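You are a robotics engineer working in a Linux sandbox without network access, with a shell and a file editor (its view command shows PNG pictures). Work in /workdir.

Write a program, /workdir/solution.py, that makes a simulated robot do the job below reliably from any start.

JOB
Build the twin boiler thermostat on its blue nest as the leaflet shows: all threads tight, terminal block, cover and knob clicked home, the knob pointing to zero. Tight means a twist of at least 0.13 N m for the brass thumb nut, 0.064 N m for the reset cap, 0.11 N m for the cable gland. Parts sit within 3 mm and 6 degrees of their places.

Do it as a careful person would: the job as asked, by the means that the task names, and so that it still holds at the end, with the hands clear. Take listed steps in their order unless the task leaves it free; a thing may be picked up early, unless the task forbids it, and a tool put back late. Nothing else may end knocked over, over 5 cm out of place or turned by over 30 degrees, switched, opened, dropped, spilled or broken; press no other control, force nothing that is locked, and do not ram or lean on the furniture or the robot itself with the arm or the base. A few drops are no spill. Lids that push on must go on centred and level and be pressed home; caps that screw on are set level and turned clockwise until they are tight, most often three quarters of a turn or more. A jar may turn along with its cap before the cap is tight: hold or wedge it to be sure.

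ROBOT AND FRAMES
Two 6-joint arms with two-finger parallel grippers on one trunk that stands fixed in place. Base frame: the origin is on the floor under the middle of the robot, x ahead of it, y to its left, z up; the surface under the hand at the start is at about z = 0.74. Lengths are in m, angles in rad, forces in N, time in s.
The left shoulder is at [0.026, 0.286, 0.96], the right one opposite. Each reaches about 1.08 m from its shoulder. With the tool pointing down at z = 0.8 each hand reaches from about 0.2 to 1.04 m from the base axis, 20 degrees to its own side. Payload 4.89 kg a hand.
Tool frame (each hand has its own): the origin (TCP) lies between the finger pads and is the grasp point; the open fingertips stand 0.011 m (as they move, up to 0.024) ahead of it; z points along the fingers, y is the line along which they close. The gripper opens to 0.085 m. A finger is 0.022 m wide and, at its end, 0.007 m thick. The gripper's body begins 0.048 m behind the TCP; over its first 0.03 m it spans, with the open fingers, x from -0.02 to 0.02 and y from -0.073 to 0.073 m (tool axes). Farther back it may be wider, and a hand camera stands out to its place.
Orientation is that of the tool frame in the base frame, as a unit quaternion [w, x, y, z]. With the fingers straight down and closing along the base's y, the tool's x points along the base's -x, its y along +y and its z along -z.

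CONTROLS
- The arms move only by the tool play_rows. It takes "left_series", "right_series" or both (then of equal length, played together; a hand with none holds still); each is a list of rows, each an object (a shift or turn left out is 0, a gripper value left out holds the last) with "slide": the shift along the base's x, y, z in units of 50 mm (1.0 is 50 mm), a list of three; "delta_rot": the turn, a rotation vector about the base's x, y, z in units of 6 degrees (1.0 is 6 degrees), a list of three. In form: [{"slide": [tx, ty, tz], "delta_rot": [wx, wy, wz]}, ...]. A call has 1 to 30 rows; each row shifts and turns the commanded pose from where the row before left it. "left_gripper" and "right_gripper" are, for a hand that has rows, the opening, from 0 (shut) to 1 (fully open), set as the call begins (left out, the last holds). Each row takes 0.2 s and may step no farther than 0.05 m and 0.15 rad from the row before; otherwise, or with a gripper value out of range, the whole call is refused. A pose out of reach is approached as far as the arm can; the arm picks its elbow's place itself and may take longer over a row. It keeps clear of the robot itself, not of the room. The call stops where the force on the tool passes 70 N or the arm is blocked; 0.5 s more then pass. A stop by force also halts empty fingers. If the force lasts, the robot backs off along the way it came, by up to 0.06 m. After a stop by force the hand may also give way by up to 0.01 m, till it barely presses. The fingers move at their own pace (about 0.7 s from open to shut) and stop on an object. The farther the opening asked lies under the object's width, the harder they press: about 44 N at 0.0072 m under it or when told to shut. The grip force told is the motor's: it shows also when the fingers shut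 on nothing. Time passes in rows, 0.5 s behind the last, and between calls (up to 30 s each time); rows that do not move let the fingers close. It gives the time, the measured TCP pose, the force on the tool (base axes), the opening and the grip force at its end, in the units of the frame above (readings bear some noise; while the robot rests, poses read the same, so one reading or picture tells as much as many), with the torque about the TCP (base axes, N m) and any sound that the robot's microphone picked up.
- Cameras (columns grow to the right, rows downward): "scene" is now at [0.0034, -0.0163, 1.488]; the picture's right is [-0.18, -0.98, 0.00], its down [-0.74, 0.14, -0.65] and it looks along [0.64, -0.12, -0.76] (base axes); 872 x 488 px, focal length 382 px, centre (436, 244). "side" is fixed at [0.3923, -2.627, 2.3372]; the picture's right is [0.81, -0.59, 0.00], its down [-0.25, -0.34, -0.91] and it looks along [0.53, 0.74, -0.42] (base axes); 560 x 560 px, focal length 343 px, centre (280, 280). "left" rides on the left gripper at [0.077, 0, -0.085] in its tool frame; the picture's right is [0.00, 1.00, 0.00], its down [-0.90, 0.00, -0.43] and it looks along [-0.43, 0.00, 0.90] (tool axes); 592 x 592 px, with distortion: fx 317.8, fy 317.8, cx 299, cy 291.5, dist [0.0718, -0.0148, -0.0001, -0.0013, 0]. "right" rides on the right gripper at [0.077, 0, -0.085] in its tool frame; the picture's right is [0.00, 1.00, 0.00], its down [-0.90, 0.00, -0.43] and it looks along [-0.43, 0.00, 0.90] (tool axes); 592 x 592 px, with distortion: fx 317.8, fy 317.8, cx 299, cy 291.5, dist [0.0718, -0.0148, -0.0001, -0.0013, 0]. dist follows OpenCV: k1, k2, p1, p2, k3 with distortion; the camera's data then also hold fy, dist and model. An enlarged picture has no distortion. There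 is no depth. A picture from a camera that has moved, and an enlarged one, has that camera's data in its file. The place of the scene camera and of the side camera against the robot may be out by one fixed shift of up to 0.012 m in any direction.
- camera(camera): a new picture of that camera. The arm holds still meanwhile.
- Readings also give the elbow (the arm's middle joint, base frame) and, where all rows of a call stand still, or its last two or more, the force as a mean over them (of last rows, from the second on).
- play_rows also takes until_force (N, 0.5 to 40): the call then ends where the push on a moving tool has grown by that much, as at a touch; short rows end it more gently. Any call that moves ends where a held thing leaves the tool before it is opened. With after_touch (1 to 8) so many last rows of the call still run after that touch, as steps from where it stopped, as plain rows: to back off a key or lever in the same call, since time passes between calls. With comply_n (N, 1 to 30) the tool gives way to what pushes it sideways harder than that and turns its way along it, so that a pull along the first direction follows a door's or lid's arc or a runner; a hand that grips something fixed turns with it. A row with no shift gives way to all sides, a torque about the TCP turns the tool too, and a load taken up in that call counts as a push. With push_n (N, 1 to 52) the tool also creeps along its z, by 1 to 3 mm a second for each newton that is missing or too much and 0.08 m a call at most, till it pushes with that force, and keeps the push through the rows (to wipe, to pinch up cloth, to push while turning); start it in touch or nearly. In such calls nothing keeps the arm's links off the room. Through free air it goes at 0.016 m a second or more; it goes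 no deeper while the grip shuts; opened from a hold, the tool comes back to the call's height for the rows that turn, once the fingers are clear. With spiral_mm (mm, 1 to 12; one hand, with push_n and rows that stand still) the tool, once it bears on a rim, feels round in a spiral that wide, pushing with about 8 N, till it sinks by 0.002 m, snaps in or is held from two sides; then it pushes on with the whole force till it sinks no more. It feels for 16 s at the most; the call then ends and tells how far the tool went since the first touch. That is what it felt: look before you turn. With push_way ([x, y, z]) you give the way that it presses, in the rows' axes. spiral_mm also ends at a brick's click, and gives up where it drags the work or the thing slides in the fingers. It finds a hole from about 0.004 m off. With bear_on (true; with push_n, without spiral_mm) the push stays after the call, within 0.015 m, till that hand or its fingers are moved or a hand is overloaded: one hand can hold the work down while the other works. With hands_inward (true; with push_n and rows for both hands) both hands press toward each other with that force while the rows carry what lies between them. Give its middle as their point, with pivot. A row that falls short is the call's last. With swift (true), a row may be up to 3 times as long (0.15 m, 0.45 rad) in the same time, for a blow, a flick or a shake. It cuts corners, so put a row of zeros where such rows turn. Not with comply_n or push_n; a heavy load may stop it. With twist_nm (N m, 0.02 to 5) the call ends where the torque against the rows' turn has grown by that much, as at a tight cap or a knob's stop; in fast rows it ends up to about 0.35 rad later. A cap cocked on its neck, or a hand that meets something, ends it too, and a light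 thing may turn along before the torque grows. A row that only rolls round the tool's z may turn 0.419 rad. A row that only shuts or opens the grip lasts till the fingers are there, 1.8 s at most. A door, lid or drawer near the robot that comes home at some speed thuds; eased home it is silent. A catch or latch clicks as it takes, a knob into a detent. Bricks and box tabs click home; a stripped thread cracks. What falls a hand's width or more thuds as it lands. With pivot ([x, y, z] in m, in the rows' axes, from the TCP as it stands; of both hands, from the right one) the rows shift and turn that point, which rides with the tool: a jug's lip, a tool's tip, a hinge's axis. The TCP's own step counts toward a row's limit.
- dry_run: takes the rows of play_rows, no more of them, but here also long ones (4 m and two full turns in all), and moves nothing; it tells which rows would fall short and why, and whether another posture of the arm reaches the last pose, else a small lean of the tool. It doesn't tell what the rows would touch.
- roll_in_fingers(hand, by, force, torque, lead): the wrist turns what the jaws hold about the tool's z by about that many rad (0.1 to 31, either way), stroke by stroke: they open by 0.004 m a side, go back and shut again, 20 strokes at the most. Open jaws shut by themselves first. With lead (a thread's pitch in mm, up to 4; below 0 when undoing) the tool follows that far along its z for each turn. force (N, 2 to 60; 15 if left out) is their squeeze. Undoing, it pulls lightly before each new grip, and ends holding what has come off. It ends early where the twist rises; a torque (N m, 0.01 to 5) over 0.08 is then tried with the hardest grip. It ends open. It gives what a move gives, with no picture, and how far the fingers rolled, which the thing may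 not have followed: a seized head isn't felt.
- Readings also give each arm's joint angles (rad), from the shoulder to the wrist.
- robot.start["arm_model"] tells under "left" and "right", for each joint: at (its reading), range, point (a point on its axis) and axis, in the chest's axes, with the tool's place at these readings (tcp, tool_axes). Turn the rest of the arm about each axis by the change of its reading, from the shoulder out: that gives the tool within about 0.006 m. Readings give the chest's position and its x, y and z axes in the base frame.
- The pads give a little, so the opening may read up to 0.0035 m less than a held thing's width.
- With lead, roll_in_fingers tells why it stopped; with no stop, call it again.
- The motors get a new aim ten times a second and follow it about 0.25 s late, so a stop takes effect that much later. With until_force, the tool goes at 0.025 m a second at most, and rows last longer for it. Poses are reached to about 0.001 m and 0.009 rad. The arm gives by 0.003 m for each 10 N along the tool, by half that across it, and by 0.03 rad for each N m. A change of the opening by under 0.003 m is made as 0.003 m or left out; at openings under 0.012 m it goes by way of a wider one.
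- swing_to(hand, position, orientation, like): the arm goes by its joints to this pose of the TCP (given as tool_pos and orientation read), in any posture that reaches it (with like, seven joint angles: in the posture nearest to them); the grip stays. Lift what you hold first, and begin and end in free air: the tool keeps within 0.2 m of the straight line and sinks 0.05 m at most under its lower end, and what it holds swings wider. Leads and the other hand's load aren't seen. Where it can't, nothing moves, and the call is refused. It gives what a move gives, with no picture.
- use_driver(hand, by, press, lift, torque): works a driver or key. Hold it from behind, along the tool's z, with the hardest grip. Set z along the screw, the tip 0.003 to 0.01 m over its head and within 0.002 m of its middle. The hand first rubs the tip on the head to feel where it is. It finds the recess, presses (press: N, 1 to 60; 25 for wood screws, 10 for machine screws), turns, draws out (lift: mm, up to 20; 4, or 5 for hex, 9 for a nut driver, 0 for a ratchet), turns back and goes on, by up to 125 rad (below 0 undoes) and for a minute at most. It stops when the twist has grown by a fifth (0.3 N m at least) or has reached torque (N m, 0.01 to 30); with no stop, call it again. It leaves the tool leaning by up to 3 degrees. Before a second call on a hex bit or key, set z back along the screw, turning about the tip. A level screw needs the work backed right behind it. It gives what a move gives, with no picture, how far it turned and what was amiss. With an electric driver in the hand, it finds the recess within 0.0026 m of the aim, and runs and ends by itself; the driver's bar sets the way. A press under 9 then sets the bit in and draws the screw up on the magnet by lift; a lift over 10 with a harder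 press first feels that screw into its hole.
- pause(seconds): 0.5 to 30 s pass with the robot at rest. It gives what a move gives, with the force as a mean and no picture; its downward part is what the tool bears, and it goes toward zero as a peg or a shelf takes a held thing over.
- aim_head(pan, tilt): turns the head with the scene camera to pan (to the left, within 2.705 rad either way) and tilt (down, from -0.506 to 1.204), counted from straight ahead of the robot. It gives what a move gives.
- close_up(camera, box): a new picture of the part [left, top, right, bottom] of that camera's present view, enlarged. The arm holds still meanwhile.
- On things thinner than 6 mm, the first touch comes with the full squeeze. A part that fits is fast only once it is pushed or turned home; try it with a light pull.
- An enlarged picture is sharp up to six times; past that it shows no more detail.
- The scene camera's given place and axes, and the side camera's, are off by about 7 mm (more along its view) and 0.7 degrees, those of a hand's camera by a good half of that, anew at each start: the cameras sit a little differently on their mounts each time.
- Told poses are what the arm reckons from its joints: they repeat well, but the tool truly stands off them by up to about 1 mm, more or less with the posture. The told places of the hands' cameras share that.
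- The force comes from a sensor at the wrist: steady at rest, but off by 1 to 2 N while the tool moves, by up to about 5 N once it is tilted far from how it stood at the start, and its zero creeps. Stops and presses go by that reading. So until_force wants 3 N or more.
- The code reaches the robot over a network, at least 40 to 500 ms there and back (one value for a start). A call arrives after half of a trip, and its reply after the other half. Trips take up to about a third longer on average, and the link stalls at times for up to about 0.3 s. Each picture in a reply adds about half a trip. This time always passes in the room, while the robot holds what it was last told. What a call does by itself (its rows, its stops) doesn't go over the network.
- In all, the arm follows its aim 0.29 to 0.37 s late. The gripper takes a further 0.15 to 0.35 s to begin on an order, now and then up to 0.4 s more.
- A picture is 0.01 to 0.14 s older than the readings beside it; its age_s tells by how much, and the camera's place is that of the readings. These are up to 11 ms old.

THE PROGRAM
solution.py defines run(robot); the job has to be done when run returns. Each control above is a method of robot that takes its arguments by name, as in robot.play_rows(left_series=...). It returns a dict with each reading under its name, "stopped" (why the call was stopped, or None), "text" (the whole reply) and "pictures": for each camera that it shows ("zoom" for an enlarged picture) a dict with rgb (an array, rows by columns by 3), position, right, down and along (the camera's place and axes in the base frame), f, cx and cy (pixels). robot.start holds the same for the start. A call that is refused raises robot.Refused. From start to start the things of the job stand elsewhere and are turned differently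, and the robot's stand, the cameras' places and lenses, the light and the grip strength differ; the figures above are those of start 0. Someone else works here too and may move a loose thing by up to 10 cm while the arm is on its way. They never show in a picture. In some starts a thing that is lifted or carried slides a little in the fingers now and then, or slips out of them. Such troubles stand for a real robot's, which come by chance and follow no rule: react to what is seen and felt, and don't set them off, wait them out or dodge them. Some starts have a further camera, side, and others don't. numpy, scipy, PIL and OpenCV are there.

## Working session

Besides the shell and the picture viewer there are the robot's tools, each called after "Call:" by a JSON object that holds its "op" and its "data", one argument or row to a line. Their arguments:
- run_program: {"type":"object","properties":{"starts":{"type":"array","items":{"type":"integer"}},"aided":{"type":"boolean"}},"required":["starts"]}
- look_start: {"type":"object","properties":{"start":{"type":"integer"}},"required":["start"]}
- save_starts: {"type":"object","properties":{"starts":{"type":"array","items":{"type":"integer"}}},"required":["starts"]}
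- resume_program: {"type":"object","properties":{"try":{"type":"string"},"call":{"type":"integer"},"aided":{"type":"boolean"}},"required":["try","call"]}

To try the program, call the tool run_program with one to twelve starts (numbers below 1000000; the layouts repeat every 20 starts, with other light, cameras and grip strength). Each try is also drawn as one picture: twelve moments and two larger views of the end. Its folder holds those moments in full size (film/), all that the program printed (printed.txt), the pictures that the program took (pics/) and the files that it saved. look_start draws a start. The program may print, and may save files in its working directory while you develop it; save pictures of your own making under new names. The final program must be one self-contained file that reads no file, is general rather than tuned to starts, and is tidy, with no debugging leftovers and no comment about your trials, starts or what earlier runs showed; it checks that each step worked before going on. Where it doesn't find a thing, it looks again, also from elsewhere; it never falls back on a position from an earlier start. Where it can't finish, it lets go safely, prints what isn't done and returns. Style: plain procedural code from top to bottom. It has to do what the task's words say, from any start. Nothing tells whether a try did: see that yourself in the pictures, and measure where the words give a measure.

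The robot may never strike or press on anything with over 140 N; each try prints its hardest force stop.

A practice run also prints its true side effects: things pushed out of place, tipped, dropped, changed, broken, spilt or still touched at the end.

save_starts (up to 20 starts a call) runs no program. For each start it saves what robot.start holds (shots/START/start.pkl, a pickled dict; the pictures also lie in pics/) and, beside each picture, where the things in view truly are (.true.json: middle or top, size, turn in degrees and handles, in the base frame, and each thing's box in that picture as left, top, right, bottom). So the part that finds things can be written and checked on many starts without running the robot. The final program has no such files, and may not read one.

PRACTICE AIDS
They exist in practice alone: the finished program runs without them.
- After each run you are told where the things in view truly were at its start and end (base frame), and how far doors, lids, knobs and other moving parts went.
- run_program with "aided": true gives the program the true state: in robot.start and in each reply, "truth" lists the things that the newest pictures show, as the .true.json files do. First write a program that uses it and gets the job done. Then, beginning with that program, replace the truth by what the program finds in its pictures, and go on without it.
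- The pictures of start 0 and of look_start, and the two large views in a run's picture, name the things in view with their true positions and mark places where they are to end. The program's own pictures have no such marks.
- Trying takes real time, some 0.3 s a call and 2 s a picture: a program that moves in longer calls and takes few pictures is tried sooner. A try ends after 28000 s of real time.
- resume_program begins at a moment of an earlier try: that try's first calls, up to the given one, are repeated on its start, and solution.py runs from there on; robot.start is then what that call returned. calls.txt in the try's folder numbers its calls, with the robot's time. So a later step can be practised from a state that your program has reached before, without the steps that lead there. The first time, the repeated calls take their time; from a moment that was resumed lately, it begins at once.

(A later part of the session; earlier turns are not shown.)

```bash
cd /workdir && for s in 99 101; do echo "=== $s"; grep  "gland" runs/028_start$s/notes.txt | grep -v "search" | cut -c1-170 | head -14; done; echo === 100; grep "pin" runs/028_start100/notes.txt | grep -v search | cut -c1-170 | head -40; grep -c "PRACTICE" runs/028_*/notes.txt
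```

```text
=== 99
  [653 t1254 r1964] gland [ 413. -145.   11.] up[ 1.   -0.02 -0.01] right w23 z11.1 46>45 way1.0 to gland ring 8s
    [663 t1276 r1984] PRACTICE DROP gland [ 400. -138.   89.] up[0.99 0.05 0.14]
    [665 t1279 r1987] PUT FAILED gland held
    [665 t1279 r1987] SET ASIDE gland gap0.0
    [668 t1284 r1991] LOOK FOR gland [ 400. -138.   89.] up[0.99 0.05 0.14] tumbled
    [765 t1516 r2238] LOOK FOR gland False tumbled
    [844 t1717 r2456] LOOK FOR gland False tumbled
    [923 t1919 r2665] LOOK FOR gland False tumbled
    [1002 t2121 r2857] LOOK FOR gland False tumbled
    [1079 t2322 r3050] LOOK FOR gland False tumbled
    [1156 t2520 r3236] LOOK FOR gland False tumbled
    [1233 t2719 r3416] LOOK FOR gland False tumbled
    [1310 t2914 r3596] LOOK FOR gland False tumbled
    [1387 t3108 r3781] LOOK FOR gland False tumbled
=== 101
  [810 t1812 r2417] NO PLAN gland [197.  28.  12.] up[ 1.   -0.01 -0.02] 1s
      stock: gland was [197.  28.  12.] up[ 1.   -0.01 -0.02] now False
    [816 t1861 r2465] LOOK FOR gland [197.  28.  12.] up[ 1.   -0.01 -0.02] 
  [1008 t2397 r3061] gland [ 429. -201.   11.] up[ 0.8  -0.09  0.6 ] right w23 z15.4 8>45 way1.0 to gland ring 15s
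    [1010 t2419 r3073] TAKE FAILED gland lost
    [1010 t2419 r3073] LOOK FOR gland [ 429. -201.   11.] up[ 0.8  -0.09  0.6 ] 
  [1107 t2696 r3321] gland [-635.  191.   14.] up[0.67 0.15 0.72] left w23 z11.3 44>0 way1.0 to SEAT 0s
    [1110 t2713 r3331] TAKE FAILED gland lost
    [1110 t2713 r3331] LOOK FOR gland [-635.  191.   14.] up[0.67 0.15 0.72] 
  [1200 t2970 r3563] gland [ 601. -210.   15.] up[-0.  0.  1.] right w23 z11.3 0>0 way1.0 to SEAT 0s
    [1202 t2983 r3570] TAKE FAILED gland lost
    [1202 t2983 r3570] LOOK FOR gland [ 601. -210.   15.] up[-0.  0.  1.] 
    [1282 t3193 r3767] LOOK FOR gland False 
=== 100
  [364 t774 r1031] pin [-351.  -28.   10.] up[0. 0. 1.] left w12 z15.3 0>0 way1.0 to SEAT 3s
      insert pin True h[-0.26] off[ 0.17 -0.7 ] calls1
  [386 t807 r1060] pin [-321.  139.   10.] up[ 0.01 -0.01  1.  ] left w12 z15.3 1>0 way1.0 to SEAT 1s
    [396 t823 r1072] PRACTICE DROP pin [-309.  134.   86.] up[ 0. -0.  1.]
    [398 t826 r1074] PUT FAILED pin held
    [398 t826 r1074] SET ASIDE pin gap0.0
    [401 t830 r1077] LOOK FOR pin [-310.  134.   86.] up[ 0. -0.  1.] tumbled
  [492 t1052 r1364] pin [ 52. 252.  18.] up[-0.07  0.1   0.99] right w12 z13.6 8>7 way1.0 to pin cups 7s
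    [501 t1075 r1388] TAKE FAILED pin lost
    [501 t1075 r1388] LOOK FOR pin [ 52. 251.  18.] up[-0.02  0.08  1.  ] tumbled
    [604 t1327 r1710] LOOK FOR pin False tumbled
    [732 t1613 r2115] LOOK FOR pin False tumbled
    [816 t1818 r2391] LOOK FOR pin False tumbled
    [906 t2032 r2684] LOOK FOR pin False tumbled
    [981 t2220 r2906] LOOK FOR pin False tumbled
    [1059 t2405 r3135] LOOK FOR pin False tumbled
    [1137 t2593 r3355] LOOK FOR pin False tumbled
    [1217 t2780 r3574] LOOK FOR pin False tumbled
    [1297 t2962 r3797] LOOK FOR pin False tumbled
Not done: pin, blade, blade, spring, spring, terminal, bridge, nut, nut, cover, gland, cap, bezel, knob
runs/028_start100/notes.txt:5
runs/028_start101/notes.txt:7
runs/028_start102/notes.txt:7
runs/028_start95/notes.txt:0
runs/028_start96/notes.txt:0
runs/028_start97/notes.txt:2
runs/028_start98/notes.txt:3
runs/028_start99/notes.txt:4
```

```bash
cd /workdir; ls runs | tail -20
```

```text
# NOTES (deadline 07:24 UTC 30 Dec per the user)
Leaflet steps: 1 nest, 2 chassis, 3 2x bulb sensor, 4 2x deck, 5 2x push pin, 6 2x blade, 7 2x spring, 8 terminal block, 9 bridge,
10 2x thumb nut, 11 cover, 12 gland+reset cap+bezel, 13 knob.
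Cream holders (bolted, empty, fixed relative to nest): sensor rack, chassis rest, bridge rest, pin holder, spring holder, gland holder.
Parts scattered; cover on its side, sensors lie (tilt 77), gland lies; chassis/bridge often tilted on things; parts may be under rack / between towers. Layout 12: bench turned ~40 deg.
shots/N: start pickles+truth (truth list capped at 16 things in view; 1 mm / 1 deg rounding). dev/topview.py -> view/top*.jpg
Machine: 2 cores, 3 GB, no compiler, no torch.
## Leaflet orientation (seen from robot, nest label at front): narrow tower left(+y), wide tower right. Chassis terminal end over wide tower, deck pins at back row.
Decks: brass contacts to front, green post at right (both). Terminal: side holes face right/outward. Bridge: brass spindle left, red pin right.
Cover: label front, bezel boss left, reset middle, gland right. Knob pointer -> left (to the '0').
Program runs on this machine (cwd runs/NNN_startS), may import /workdir/dev while developing. close_up ~1 s real. dev/sheet.py RUN cols size ids -> view/s.jpg
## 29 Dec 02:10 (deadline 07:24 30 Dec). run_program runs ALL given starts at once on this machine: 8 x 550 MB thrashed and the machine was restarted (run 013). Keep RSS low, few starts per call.
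dev/mockall.sh P seed layouts (kinematic mock), dev/noplan.py (why no plan), dev/world.py. Harness rewritten (wrap()), dev/build.sh none = full dev build, dev/surv.py = survey only.
## 29 Dec 02:30: bezel colour ignored; dev/stock.py DUMP redoes take_stock -> keep/survey/stateL.pkl (10,11,13,14,17,18,19 all 20 parts found); mock ok on all. Next: real runs (build none), starts 40+
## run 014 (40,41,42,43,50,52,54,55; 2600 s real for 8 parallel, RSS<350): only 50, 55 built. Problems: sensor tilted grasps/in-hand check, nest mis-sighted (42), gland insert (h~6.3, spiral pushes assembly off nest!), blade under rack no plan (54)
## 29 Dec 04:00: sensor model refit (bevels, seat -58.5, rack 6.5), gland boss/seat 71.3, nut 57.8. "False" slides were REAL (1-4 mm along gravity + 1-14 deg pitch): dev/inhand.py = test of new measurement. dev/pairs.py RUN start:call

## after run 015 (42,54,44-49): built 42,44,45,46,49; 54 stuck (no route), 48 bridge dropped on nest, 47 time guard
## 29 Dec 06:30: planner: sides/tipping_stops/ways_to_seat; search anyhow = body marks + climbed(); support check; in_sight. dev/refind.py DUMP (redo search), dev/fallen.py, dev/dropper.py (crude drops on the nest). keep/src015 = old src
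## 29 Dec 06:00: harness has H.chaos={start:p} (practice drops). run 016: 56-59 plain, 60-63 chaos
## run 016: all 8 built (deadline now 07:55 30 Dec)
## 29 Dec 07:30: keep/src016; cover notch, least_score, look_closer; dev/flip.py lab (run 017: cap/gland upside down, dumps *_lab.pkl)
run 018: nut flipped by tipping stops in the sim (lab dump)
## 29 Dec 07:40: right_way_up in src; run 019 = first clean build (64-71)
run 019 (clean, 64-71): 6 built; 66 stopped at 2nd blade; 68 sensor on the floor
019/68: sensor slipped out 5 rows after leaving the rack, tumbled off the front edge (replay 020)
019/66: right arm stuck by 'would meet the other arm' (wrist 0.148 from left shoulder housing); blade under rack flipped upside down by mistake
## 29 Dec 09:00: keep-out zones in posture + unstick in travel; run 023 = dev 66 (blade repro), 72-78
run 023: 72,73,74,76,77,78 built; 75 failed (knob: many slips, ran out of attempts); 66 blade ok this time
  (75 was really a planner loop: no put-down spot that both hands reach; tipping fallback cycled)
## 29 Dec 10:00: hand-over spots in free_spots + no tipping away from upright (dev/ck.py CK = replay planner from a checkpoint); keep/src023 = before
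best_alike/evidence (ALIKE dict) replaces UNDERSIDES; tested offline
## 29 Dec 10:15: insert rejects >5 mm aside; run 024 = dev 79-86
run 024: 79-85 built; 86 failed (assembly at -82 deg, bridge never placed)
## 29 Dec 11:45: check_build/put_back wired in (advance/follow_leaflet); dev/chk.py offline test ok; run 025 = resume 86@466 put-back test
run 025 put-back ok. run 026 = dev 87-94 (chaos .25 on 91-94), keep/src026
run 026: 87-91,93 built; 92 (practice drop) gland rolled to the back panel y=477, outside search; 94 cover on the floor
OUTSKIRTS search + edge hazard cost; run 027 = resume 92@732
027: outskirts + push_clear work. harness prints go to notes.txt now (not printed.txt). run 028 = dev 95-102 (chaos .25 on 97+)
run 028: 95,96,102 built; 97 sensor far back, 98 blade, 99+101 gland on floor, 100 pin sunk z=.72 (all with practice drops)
024_start85
024_start86
025_start86
026_start87
026_start88
026_start89
026_start90
026_start91
026_start92
026_start93
026_start94
027_start92
028_start100
028_start101
028_start102
028_start95
028_start96
028_start97
028_start98
028_start99
```

```bash
cd /workdir; cat src/40_arm.py
```

```text
# ---------------------------------------------------------------- the arms

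SIDE, OTHER = {'left': 1, 'right': -1}, {'left': 'right', 'right': 'left'}
UPPER_ARM, FOREARM, WRIST_OFFSET, WRIST_DROP, TOOL_LENGTH = 0.425, 0.392, 0.134, 0.1, 0.242
ARM_RADIUS, FULL_GAP = 0.06, 85.0
DOWN = np.diag([-1.0, 1.0, -1.0])
CAMERA_MOUNT = frame(turn([0, -np.radians(25.5), 0]) @ turn([0, 0, np.pi / 2]), (0.077, 0, -0.085))
MOUNT_ERROR = {'scene': np.eye(4), 'left': np.eye(4), 'right': np.eye(4)}

cell = SimpleNamespace(robot=None, reading={}, sounds=[], doubts=[], table=0.74, nest=None, fixtures={}, walls=[], parts=[],
                       held=None, working='right', looks=0, disturbed=False,
                       drift={hand: np.zeros(3) for hand in SIDE}, offset={hand: np.zeros(3) for hand in SIDE},
                       bend={hand: np.zeros(2) for hand in SIDE})


def arm_base(hand):
    return np.array([0.06, 0.42 * SIDE[hand], 0.96])


def dot(a, b):
    return np.sum(a * b, axis=-1)


def posture(hand, tools):
    """For a stack of tool poses: joint angles, whether the arm gets there, and balls that cover its forearm and wrist."""
    side, x, z = SIDE[hand], tools[:, :3, 0], tools[:, :3, 2]
    wrist = tools[:, :3, 3] - TOOL_LENGTH * z - arm_base(hand)
    reach = np.hypot(wrist[:, 0], wrist[:, 1])
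    pan = np.arctan2(wrist[:, 1], wrist[:, 0]) + side * np.arcsin(np.minimum(WRIST_OFFSET / reach, 1))
    out = np.column_stack([np.cos(pan), np.sin(pan), 0 * pan])
    across = np.cross(UP, out)
    drop = unit(np.cross(z, across))
    knuckle = wrist - WRIST_DROP * drop
    bend = (dot(knuckle, out) ** 2 + knuckle[:, 2] ** 2 - UPPER_ARM ** 2 - FOREARM ** 2) / (2 * UPPER_ARM * FOREARM)
    elbow = np.arccos(np.clip(bend, -1, 1))
    lift = np.arctan2(dot(knuckle, out), knuckle[:, 2]) - np.arctan2(FOREARM * np.sin(elbow), UPPER_ARM + FOREARM * np.cos(elbow))
    pitch, lean = np.arctan2(-drop[:, 2], dot(drop, out)), np.arcsin(np.clip(dot(z, across), -1, 1))
    roll = np.arctan2(dot(np.cross(-drop, x), z), -dot(drop, x))
    forearm = out * np.sin(lift + elbow)[:, None] + UP * np.cos(lift + elbow)[:, None]
    balls = [wrist + k * z for k in (-0.01, 0.04, 0.08)] + [knuckle + k * side * across for k in (0, 0.06, 0.135)] \
        + [knuckle + 0.127 * side * across - k * forearm for k in (0.08, 0.16, 0.24)] + [(wrist + knuckle) / 2]
    balls = np.stack(balls, axis=1) + arm_base(hand)
    able = (bend < 0.975) & (elbow < 2.76) & (reach > 0.25) & (np.abs(roll) < 2.9) & (np.abs(pitch) < 1.35) \
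        & (-1.15 < side * lean) & (side * lean < 0.95)
    for place, room in ((arm_base(OTHER[hand]), 0.32), (np.zeros(3), 0.19)):
        able &= np.linalg.norm((balls - place)[..., :2], axis=2).min(axis=1) > room
    return np.column_stack([pan, lift, elbow, pitch, lean, roll]), able, balls


def tool_axes(joints):
    """The tool's orientations for a stack of joint angles."""
    angles = np.column_stack([joints[:, 0], joints[:, 3], joints[:, 4], -joints[:, 5]])
    return (Rotation.from_euler('ZYX', angles[:, :3]) * Rotation.from_euler('z', angles[:, 3:])).as_matrix() @ DOWN


def bent(hand, pose, errors):
    """Where the tool truly is at this told pose, if the two joints that lean and pitch it are off by these angles."""
    across, wrist = turn(UP * posture(hand, pose[None])[0][0, 0])[:, 1], apply(pose, -TOOL_LENGTH * UP)
    swing = turn(errors[0] * unit(np.cross(pose[:3, 2], across)) + errors[1] * across)
    return frame(swing @ pose[:3, :3], wrist + swing @ (pose[:3, 3] - wrist))


def fingertip(gap):
    """How far the fingertips stand ahead of the tool's origin at this opening (mm)."""
    return np.sqrt(57.15 ** 2 - (gap / 2 - 6) ** 2) - 32.95


def gripper_boxes(gap, closed=None):
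    """Boxes (x0, x1, y0, y1, z0, z1 in mm) over one half of the gripper, as it closes from gap to closed."""
    closed = gap if closed is None else closed
    inner, outer, tip = closed / 2, gap / 2, max(fingertip(gap), fingertip(closed))
    return np.array([[-11, 11, inner, outer + 7.5, tip - 40, tip],
                     [-8, 8, inner + 7, outer + 14, tip - 40, tip - 5.5],
                     [-15, 15, max(inner - 2, 0), outer + 23, tip - 54, tip - 36],
                     [-19.5, 19.5, max(inner - 12, 0), min(outer + 38, 74), -60, tip - 44],
                     [-15, 15, 20, min(outer + 54, 75), -60, tip - 56],
                     [-20, 20, 0, 75, -102, -48],
                     [-38, 38, 0, 38, -150, -98],
                     [-58, -35, 0, 22, -120, -82],
                     [30, 66, 0, 12, -140, -100],
                     [64, 99, 0, 17, -122, -84]])


@lru_cache(maxsize=None)
def gripper_shape(gap, count=None):
    return shape(16, *[box(x0, x1, *sorted((s * y0, s * y1)), z0, z1, 'dark')
                       for x0, x1, y0, y1, z0, z1 in gripper_boxes(gap)[:count] for s in (-1, 1)])


def order(name, **arguments):
    """One call to the robot; its readings and sounds are kept."""
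    reply = getattr(cell.robot, name)(**arguments)
    cell.reading.update(reply)
    cell.sounds.append(str(reply.get('heard', '')))
    return reply


def tool(hand):
    """The tool's pose, brought in line with the place last told for its camera."""
    w, x, y, z = cell.reading[hand + '_orientation']
    told = frame(Rotation.from_quat([x, y, z, w]).as_matrix(), cell.reading[hand + '_tool_pos'])
    return shifted(bent(hand, told, cell.bend[hand]), cell.drift[hand])


def finger_gap(hand):
    return cell.reading[hand + '_finger_gap'] / MM


def play(hand, poses, gap=None, **options):
    """Take the tool through these poses, one to a row. Tells whether it got to the last."""
    poses = [tool(hand)] + list(poses)
    rows = [{'slide': ((b[:3, 3] - a[:3, 3]) / 0.05).tolist(),
             'delta_rot': (np.degrees(rotvec(b[:3, :3] @ a[:3, :3].T)) / 6).tolist()} for a, b in zip(poses, poses[1:])]
    if gap is not None:
        options[hand + '_gripper'] = float(np.clip(gap / FULL_GAP, 0, 1))
    for first in range(0, len(rows), 30):
        stopped = order('play_rows', **{hand + '_series': rows[first:first + 30]}, **options)['stopped']
        error = inverse(poses[min(first + 30, len(rows))]) @ tool(hand)
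        if stopped or np.linalg.norm(error[:3, 3]) > 5 * MM or np.linalg.norm(rotvec(error[:3, :3])) > 0.06:
            return False
    return True


def line(start, goal, step=0.045):
    shift, swing = goal[:3, 3] - start[:3, 3], rotvec(goal[:3, :3] @ start[:3, :3].T)
    count = int(max(np.linalg.norm(shift) / step, np.linalg.norm(swing) / 0.14)) + 1
    return [frame(turn(swing * k) @ start[:3, :3], start[:3, 3] + shift * k) for k in np.arange(1, count + 1) / count]


def move(hand, goal, step=0.045, gap=None, **options):
    return play(hand, line(tool(hand), goal, step), gap, **options)


def set_gap(hand, gap):
    return play(hand, [tool(hand)], gap)


# ---------------------------------------------------------------- travelling over the bench

GRID, GRID_CORNER, GRID_SIZE = 0.005, np.array([-0.2, -1.4]), np.array([400, 560])
LOWEST_FLIGHT, FLIGHT_MARGIN = 0.075, 0.02


def obstacles(*ignored):
    """Everything known to stand on the bench, as (model, pose) pairs."""
    loose = [(part.kind.model, part.pose) for part in cell.parts
             if part.pose is not None and part is not cell.held and not any(part is other for other in ignored)]
    return list(cell.fixtures.values()) + cell.walls + loose


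@lru_cache(maxsize=None)
def room_shape(reach, height):
    return shape(12, box(-reach, reach, -reach, reach, 0, height, 'bench'))


def flight_maps():
    """Height maps of what the hand has to stay above: the obstacles, and wherever a large part that is lost may have got to."""
    things = obstacles()
    for part in cell.parts:
        model = part.kind.model
        if part.pose is None and part.last is not None and model.radius > 0.05:
            height = min(apply(part.last, model.corners)[:, 2].max() - cell.table, 2 * model.radius)
            things.append((room_shape(100 + round(model.radius / MM), round(height / MM)),
                           frame(pos=(*apply(part.last, model.middle)[:2], cell.table))))
    return skylines(things, FLIGHT_MARGIN)


def grid_index(points):
    index = np.clip(((points[..., :2] - GRID_CORNER) / GRID).astype(int), 0, GRID_SIZE - 1)
    return index[..., 0], index[..., 1]


def widened(heights, width):
    size = 2 * round(width / GRID) + 1
    return cv2.dilate(heights, cv2.getStructuringElement(cv2.MORPH_ELLIPSE, (size, size)))


def skylines(things, margin):
    """Height maps of these things: one widened by the margin for the hand, one rounded off as well for the arm's balls."""
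    heights, radius = np.full(GRID_SIZE, cell.table, np.float32), margin + ARM_RADIUS
    for model, pose in things:
        points = apply(pose, model.cloud)
        np.maximum.at(heights, grid_index(points), points[:, 2])
    rounded = [widened(heights, wide * radius) - low * radius for wide, low in ((0.6, 0), (0.8, 0.2), (0.92, 0.4), (1, 0.6))]
    return widened(heights, margin), np.max(rounded, axis=0)


def hand_points(hand, gap):
    """Points over the gripper and what it holds, in the tool's frame."""
    points = gripper_shape(round(gap)).cloud
    if cell.held is not None and cell.held.hand == hand:
        cloud = cell.held.kind.model.cloud
        points = np.concatenate([points, apply(cell.held.in_hand, cloud[::len(cloud) // 300 + 1])])
    return points


def lift_needed(hand, poses, points, maps):
    """How far each pose has to rise to clear the height maps."""
    balls = posture(hand, poses)[2]
    world = points @ poses[:, :3, :3].transpose(0, 2, 1) + poses[:, None, :3, 3]
    for_hand = np.maximum(maps[0][grid_index(world)] + FLIGHT_MARGIN, cell.table + LOWEST_FLIGHT) - world[..., 2]
    for_arm = maps[1][grid_index(balls)] + FLIGHT_MARGIN + ARM_RADIUS - balls[..., 2]
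    return np.maximum(np.maximum(for_hand.max(axis=1), for_arm.max(axis=1)), 0)


def clear_pose(hand, pose, way, gap, least=0.03, maps=None):
    """The nearest pose along way at which the hand is above everything, or None if the arm doesn't get there."""
    poses = np.array([shifted(pose, way * k) for k in np.arange(least, 0.3, 0.005)])
    good = np.flatnonzero((lift_needed(hand, poses, hand_points(hand, gap), maps or flight_maps()) == 0) & posture(hand, poses)[1])
    return poses[good[0]] if len(good) else None


def sweep(hand, start, goal):
    """Poses close together along a straight line, with the wrist's joints turning evenly."""
    first, last = posture(hand, np.array([start, goal]))[0]
    count = int(max(np.linalg.norm(goal[:3, 3] - start[:3, 3]) / 0.012, np.abs(last - first)[[0, 3, 4, 5]].sum() / 0.04)) + 2
    share = np.linspace(0, 1, count)[:, None]
    poses = np.tile(np.eye(4), (count, 1, 1))
    poses[:, :3, :3] = tool_axes(first + share * (last - first))
    poses[:, :3, 3] = start[:3, 3] + share * (goal[:3, 3] - start[:3, 3])
    return poses


def arch(heights):
    """The lowest profile over these heights that has no dip."""
    return np.minimum(np.maximum.accumulate(heights), np.maximum.accumulate(heights[::-1])[::-1])


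def in_rows(poses, step):
    """Thin dense poses out to rows that gather speed and slow down again."""
    turns = np.einsum('nij,nij->n', poses[1:, :3, :3], poses[:-1, :3, :3])
    effort = np.maximum(np.linalg.norm(np.diff(poses[:, :3, 3], axis=0), axis=1) / step,
                        np.arccos(np.clip((turns - 1) / 2, -1, 1)) / 0.14)
    done = np.concatenate([[0], np.cumsum(effort + 1e-9)])
    steps = np.ones(int(done[-1]) + 2)
    steps[[0, -1]] = 0.5
    rows = []
    for place in np.interp(np.cumsum(steps) / steps.sum() * done[-1], done, np.arange(len(poses))):
        index = min(int(place), len(poses) - 2)
        a, b, share = poses[index], poses[index + 1], place - index
        rows.append(frame(turn(share * rotvec(b[:3, :3] @ a[:3, :3].T)) @ a[:3, :3], a[:3, 3] + share * (b[:3, 3] - a[:3, 3])))
    return rows


def route(hand, start, goal, gap):
    """Rows up from start, over everything on the bench, and down to goal; None if there is no way."""
    maps, points = flight_maps(), hand_points(hand, gap)
    middle = (start[:3, 3] + goal[:3, 3]) / 2
    nearer = middle - 0.15 * unit((middle - arm_base(hand)) * [1, 1, 0])
    detours = ([], [frame(start[:3, :3], goal[:3, 3])], [frame(goal[:3, :3], start[:3, 3])],
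               [frame(start[:3, :3], nearer), frame(goal[:3, :3], nearer)])
    ways = []
    for detour in detours:
        stops = [start, *detour, goal]
        poses = np.concatenate([sweep(hand, a, b) for a, b in zip(stops, stops[1:])])
        poses[:, 2, 3] = arch(poses[:, 2, 3] + lift_needed(hand, poses, points, maps))
        joints, able, _ = posture(hand, poses)
        if (able | (joints[:, 2] > 0.03) & (joints[:, 2] < 2.8) & (np.abs(joints[:, 5]) < 3)).all():
            rows = in_rows(np.concatenate([[start], poses, [goal]]), 0.046)
            stretched = joints[:, 2].min() < 0.15
            ways.append((len(rows) + 60 * poses[:, 2, 3].max() + 100 * stretched, rows))
            if not stretched and poses[:, 2, 3].max() < max(start[2, 3], goal[2, 3], cell.table + 0.15) + 0.03:
                break
    return min(ways, key=lambda way: way[0])[1] if ways else None


def park_pose(hand):
    return frame(DOWN, (0.42, 0.62 * SIDE[hand], 1.1))


def travel(hand, goal, gap=None):
    """Bring a hand to goal through free air, with the other hand out of its way. Tells whether it got there."""
    if cell.working not in (None, hand):
        idle, cell.working = cell.working, None
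        if not travel(idle, park_pose(idle)) and not travel(idle, park_pose(idle)):
            return False
    cell.working = hand
    for _ in range(3):
        rows = route(hand, tool(hand), goal, max(finger_gap(hand), gap or 0))
        if rows is None or play(hand, rows, gap):
            return rows is not None
        if cell.reading['stopped'] or 'would meet' not in cell.reading['text']:
            break
        away = unit((tool(hand)[:3, 3] - arm_base(OTHER[hand])) * [1, 1, 0])
        move(hand, shifted(tool(hand), 0.06 * away + 0.04 * UP), 0.01, until_force=6)
    return False


# ---------------------------------------------------------------- taking pictures


def hand_picture(hand, column, row, half):
    """An enlarged picture of the hand camera's view around this pixel."""
    half = np.clip(half, 49.5, 296)
    column, row = np.clip([column, row], half, 592 - half)
    reply = order('close_up', camera=hand, box=[float(v) for v in (column - half, row - half, column + half, row + half)])
    view = make_view(reply['pictures']['zoom'], hand)
    view.tool = shifted(bent(hand, view.told @ inverse(CAMERA_MOUNT), cell.bend[hand]), cell.offset[hand])
    view.told = view.tool @ CAMERA_MOUNT
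    cell.drift[hand] = cell.drift[hand] + view.tool[:3, 3] - tool(hand)[:3, 3]
    view.blockers = [(gripper_shape(round(finger_gap(hand)), 6), view.tool)]
    if cell.held is not None and cell.held.hand == hand:
        view.blockers.append((cell.held.kind.model, view.tool @ cell.held.in_hand))
    return view


def picture_of(hand, points, margin):
    """An enlarged picture that holds these points and a margin around them."""
    local = apply(inverse(tool(hand) @ CAMERA_MOUNT @ MOUNT_ERROR[hand]), points)
    depth = np.maximum(local[:, 2:], 0.02)
    slopes = np.clip(local[:, :2] / depth, -1, 1)
    uv = (299, 291.5) + 317.8 * slopes * (1 + 0.065 * np.sum(slopes ** 2, axis=1, keepdims=True))
    low, high = (uv - 317.8 * margin / depth).min(axis=0), (uv + 317.8 * margin / depth).max(axis=0)
    return hand_picture(hand, *(low + high) / 2, (high - low).max() / 2)


def viewpoint(hand, target, distance, heading, slant):
    """The tool pose whose camera sees target from that distance, looking along heading, slant away from straight down."""
    sight = turn([0, 0, heading]) @ [np.sin(slant), 0, -np.cos(slant)]
    right = turn([0, 0, heading]) @ [0, -1, 0]
    axes = np.column_stack([right, np.cross(sight, right), sight]) @ turn([-0.26, 0, 0])
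    return frame(axes, target - distance * sight) @ inverse(CAMERA_MOUNT)


def good_viewpoint(hand, target, distance, heading, slant):
    """The first of some viewpoints near the one asked for that the arm gets to without touching anything."""
    changes = [(1, 0, 0, 0), (1, 0, -0.17, 0), (1.15, 0, -0.17, 0), (1, 0.45, -0.1, 0), (1, -0.45, -0.1, 0), (0.88, 0, -0.17, 0),
               (1, 0, -0.17, 0.08), (1, 0.45, -0.1, 0.08), (1, -0.45, -0.1, 0.08), (1.3, 0, -0.3, 0)]
    home = unit((arm_base(hand) - target) * [1, 1, 0])
    poses = np.array([viewpoint(hand, target + nearer * home, distance * scale, heading + swing, slant + tip)
                      for scale, swing, tip, nearer in changes])
    clear = lift_needed(hand, poses, hand_points(hand, FULL_GAP), flight_maps()) == 0
    good = np.flatnonzero(posture(hand, poses)[1] & clear)
    return poses[good[0]] if len(good) else None
```

```bash
cd /workdir; for s in 97 98; do echo == $s; n=$(grep -n "travel failed" runs/028_start$s/notes.txt | head -1 | cut -d: -f1); sed -n "$((n>25?n-25:1)),$((n+3))p" runs/028_start$s/notes.txt | cut -c1-260; done
```

```text
== 97
calibrate left 13 0.64 [-0.01 -0.15] [ 1.8  -3.27 -5.42] [-0.39  0.1   0.32]
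calibrate right 15 0.60 [-0.03 -0.07] [-2.12 -0.19  2.62] [-0.19  0.24  0.33]
      search nut 7s e0.48 c0.70 [-174.   23.    6.] up[0.07 0.02 1.  ]
      search chassis 19s e0.45 c0.89 [-208.   -2.   41.] up[ 0.05 -0.13  0.99]
      search cover 20s e0.47 c0.89 [240. 111.  29.] up[ 0.01 -1.    0.  ]
      search sensor 15s e0.45 c0.45 [-405.   74.   11.] up[0.97 0.12 0.21]
      search sensor 11s e0.40 c0.45 [-193.  134.   11.] up[ 0.97 -0.01  0.24]
[53 t98 r341] surveyed True missing [] rss 259 nest [ 0.72 -0.05  0.74] -90.0
  [53 t98 r345] chassis [-208.   -2.   41.] up[ 0.05 -0.13  0.99] right w42 z7.4 12>7 way0.7 to SEAT 5s
    [65 t148 r386] PRACTICE DROP chassis [ -0.  91. 135.] up[-0.    0.01  1.  ]
      travel failed right bring 2 calls t: 152.6 left_tool_pos: [0.4196, 0.6186, 1.1001] left_orientation: [0.002, -0.003, 1.0, 0.001] left_ft_force: [-0.2, 0.0, -0.1] left_mean force: [-0.09, 0.08, -
    [67 t153 r388] PUT FAILED chassis held
    [67 t153 r388] SET ASIDE chassis gap0.0
    [70 t157 r391] LOOK FOR chassis [ -0.  91. 135.] up[-0.    0.01  1.  ] tumbled
== 98
calibrate left 13 0.64 [-0.03  0.04] [-4.73  0.46  2.62] [-0.05  0.15 -0.32]
calibrate right 15 0.63 [0.05 0.03] [-4.39  0.56  0.98] [ 0.08 -0.19  0.09]
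[53 t118 r355] surveyed True missing [] rss 259 nest [0.72 0.   0.74] -90.0
  [53 t118 r361] chassis [-378.  183.   33.] up[-0.  0.  1.] left w42 z6.5 0>0 way1.0 to SEAT 5s
      in hand chassis True scores [] pads[-0.05 -0.01  3.26] r[-0.11 -3.62  0.05] n1565 gap42.3
      insert chassis True h[-0.27] off[-0.19 -0.35] calls1
  [75 t189 r426] sensor [-478.  -17.   11.] up[0.97 0.01 0.23] left w36 z72.1 32>45 way1.0 to rack 5s
  [96 t234 r470] sensor [-270.   81.   44.] up[-0.  0.  1.] left w36 z67.1 0>0 way1.0 to SEAT 2s
      insert sensor True h[-0.27] off[0.53 0.16] calls1
  [117 t275 r515] sensor [-255.   24.   12.] up[0.95 0.23 0.21] left w36 z68.6 29>2 way1.0 to [-460.   50.   12.] up[0.97 0.   0.23] 5s
    [129 t305 r540] PRACTICE DROP sensor [-460.   51.   48.] up[0.71 0.67 0.23]
      travel failed left bring 3 calls t: 308.6 left_tool_pos: [0.7482, 0.4381, 0.8153] left_orientation: [0.01, -0.376, 0.926, 0.002] left_ft_force: [0.3, -0.8, 0.0] left_mean force: [0.57, -0.86, -
    [131 t309 r543] PUT FAILED sensor held
    [131 t309 r543] SET ASIDE sensor gap0.0
    [134 t314 r547] LOOK FOR sensor [-460.   51.   48.] up[0.7  0.67 0.23] tumbled
```

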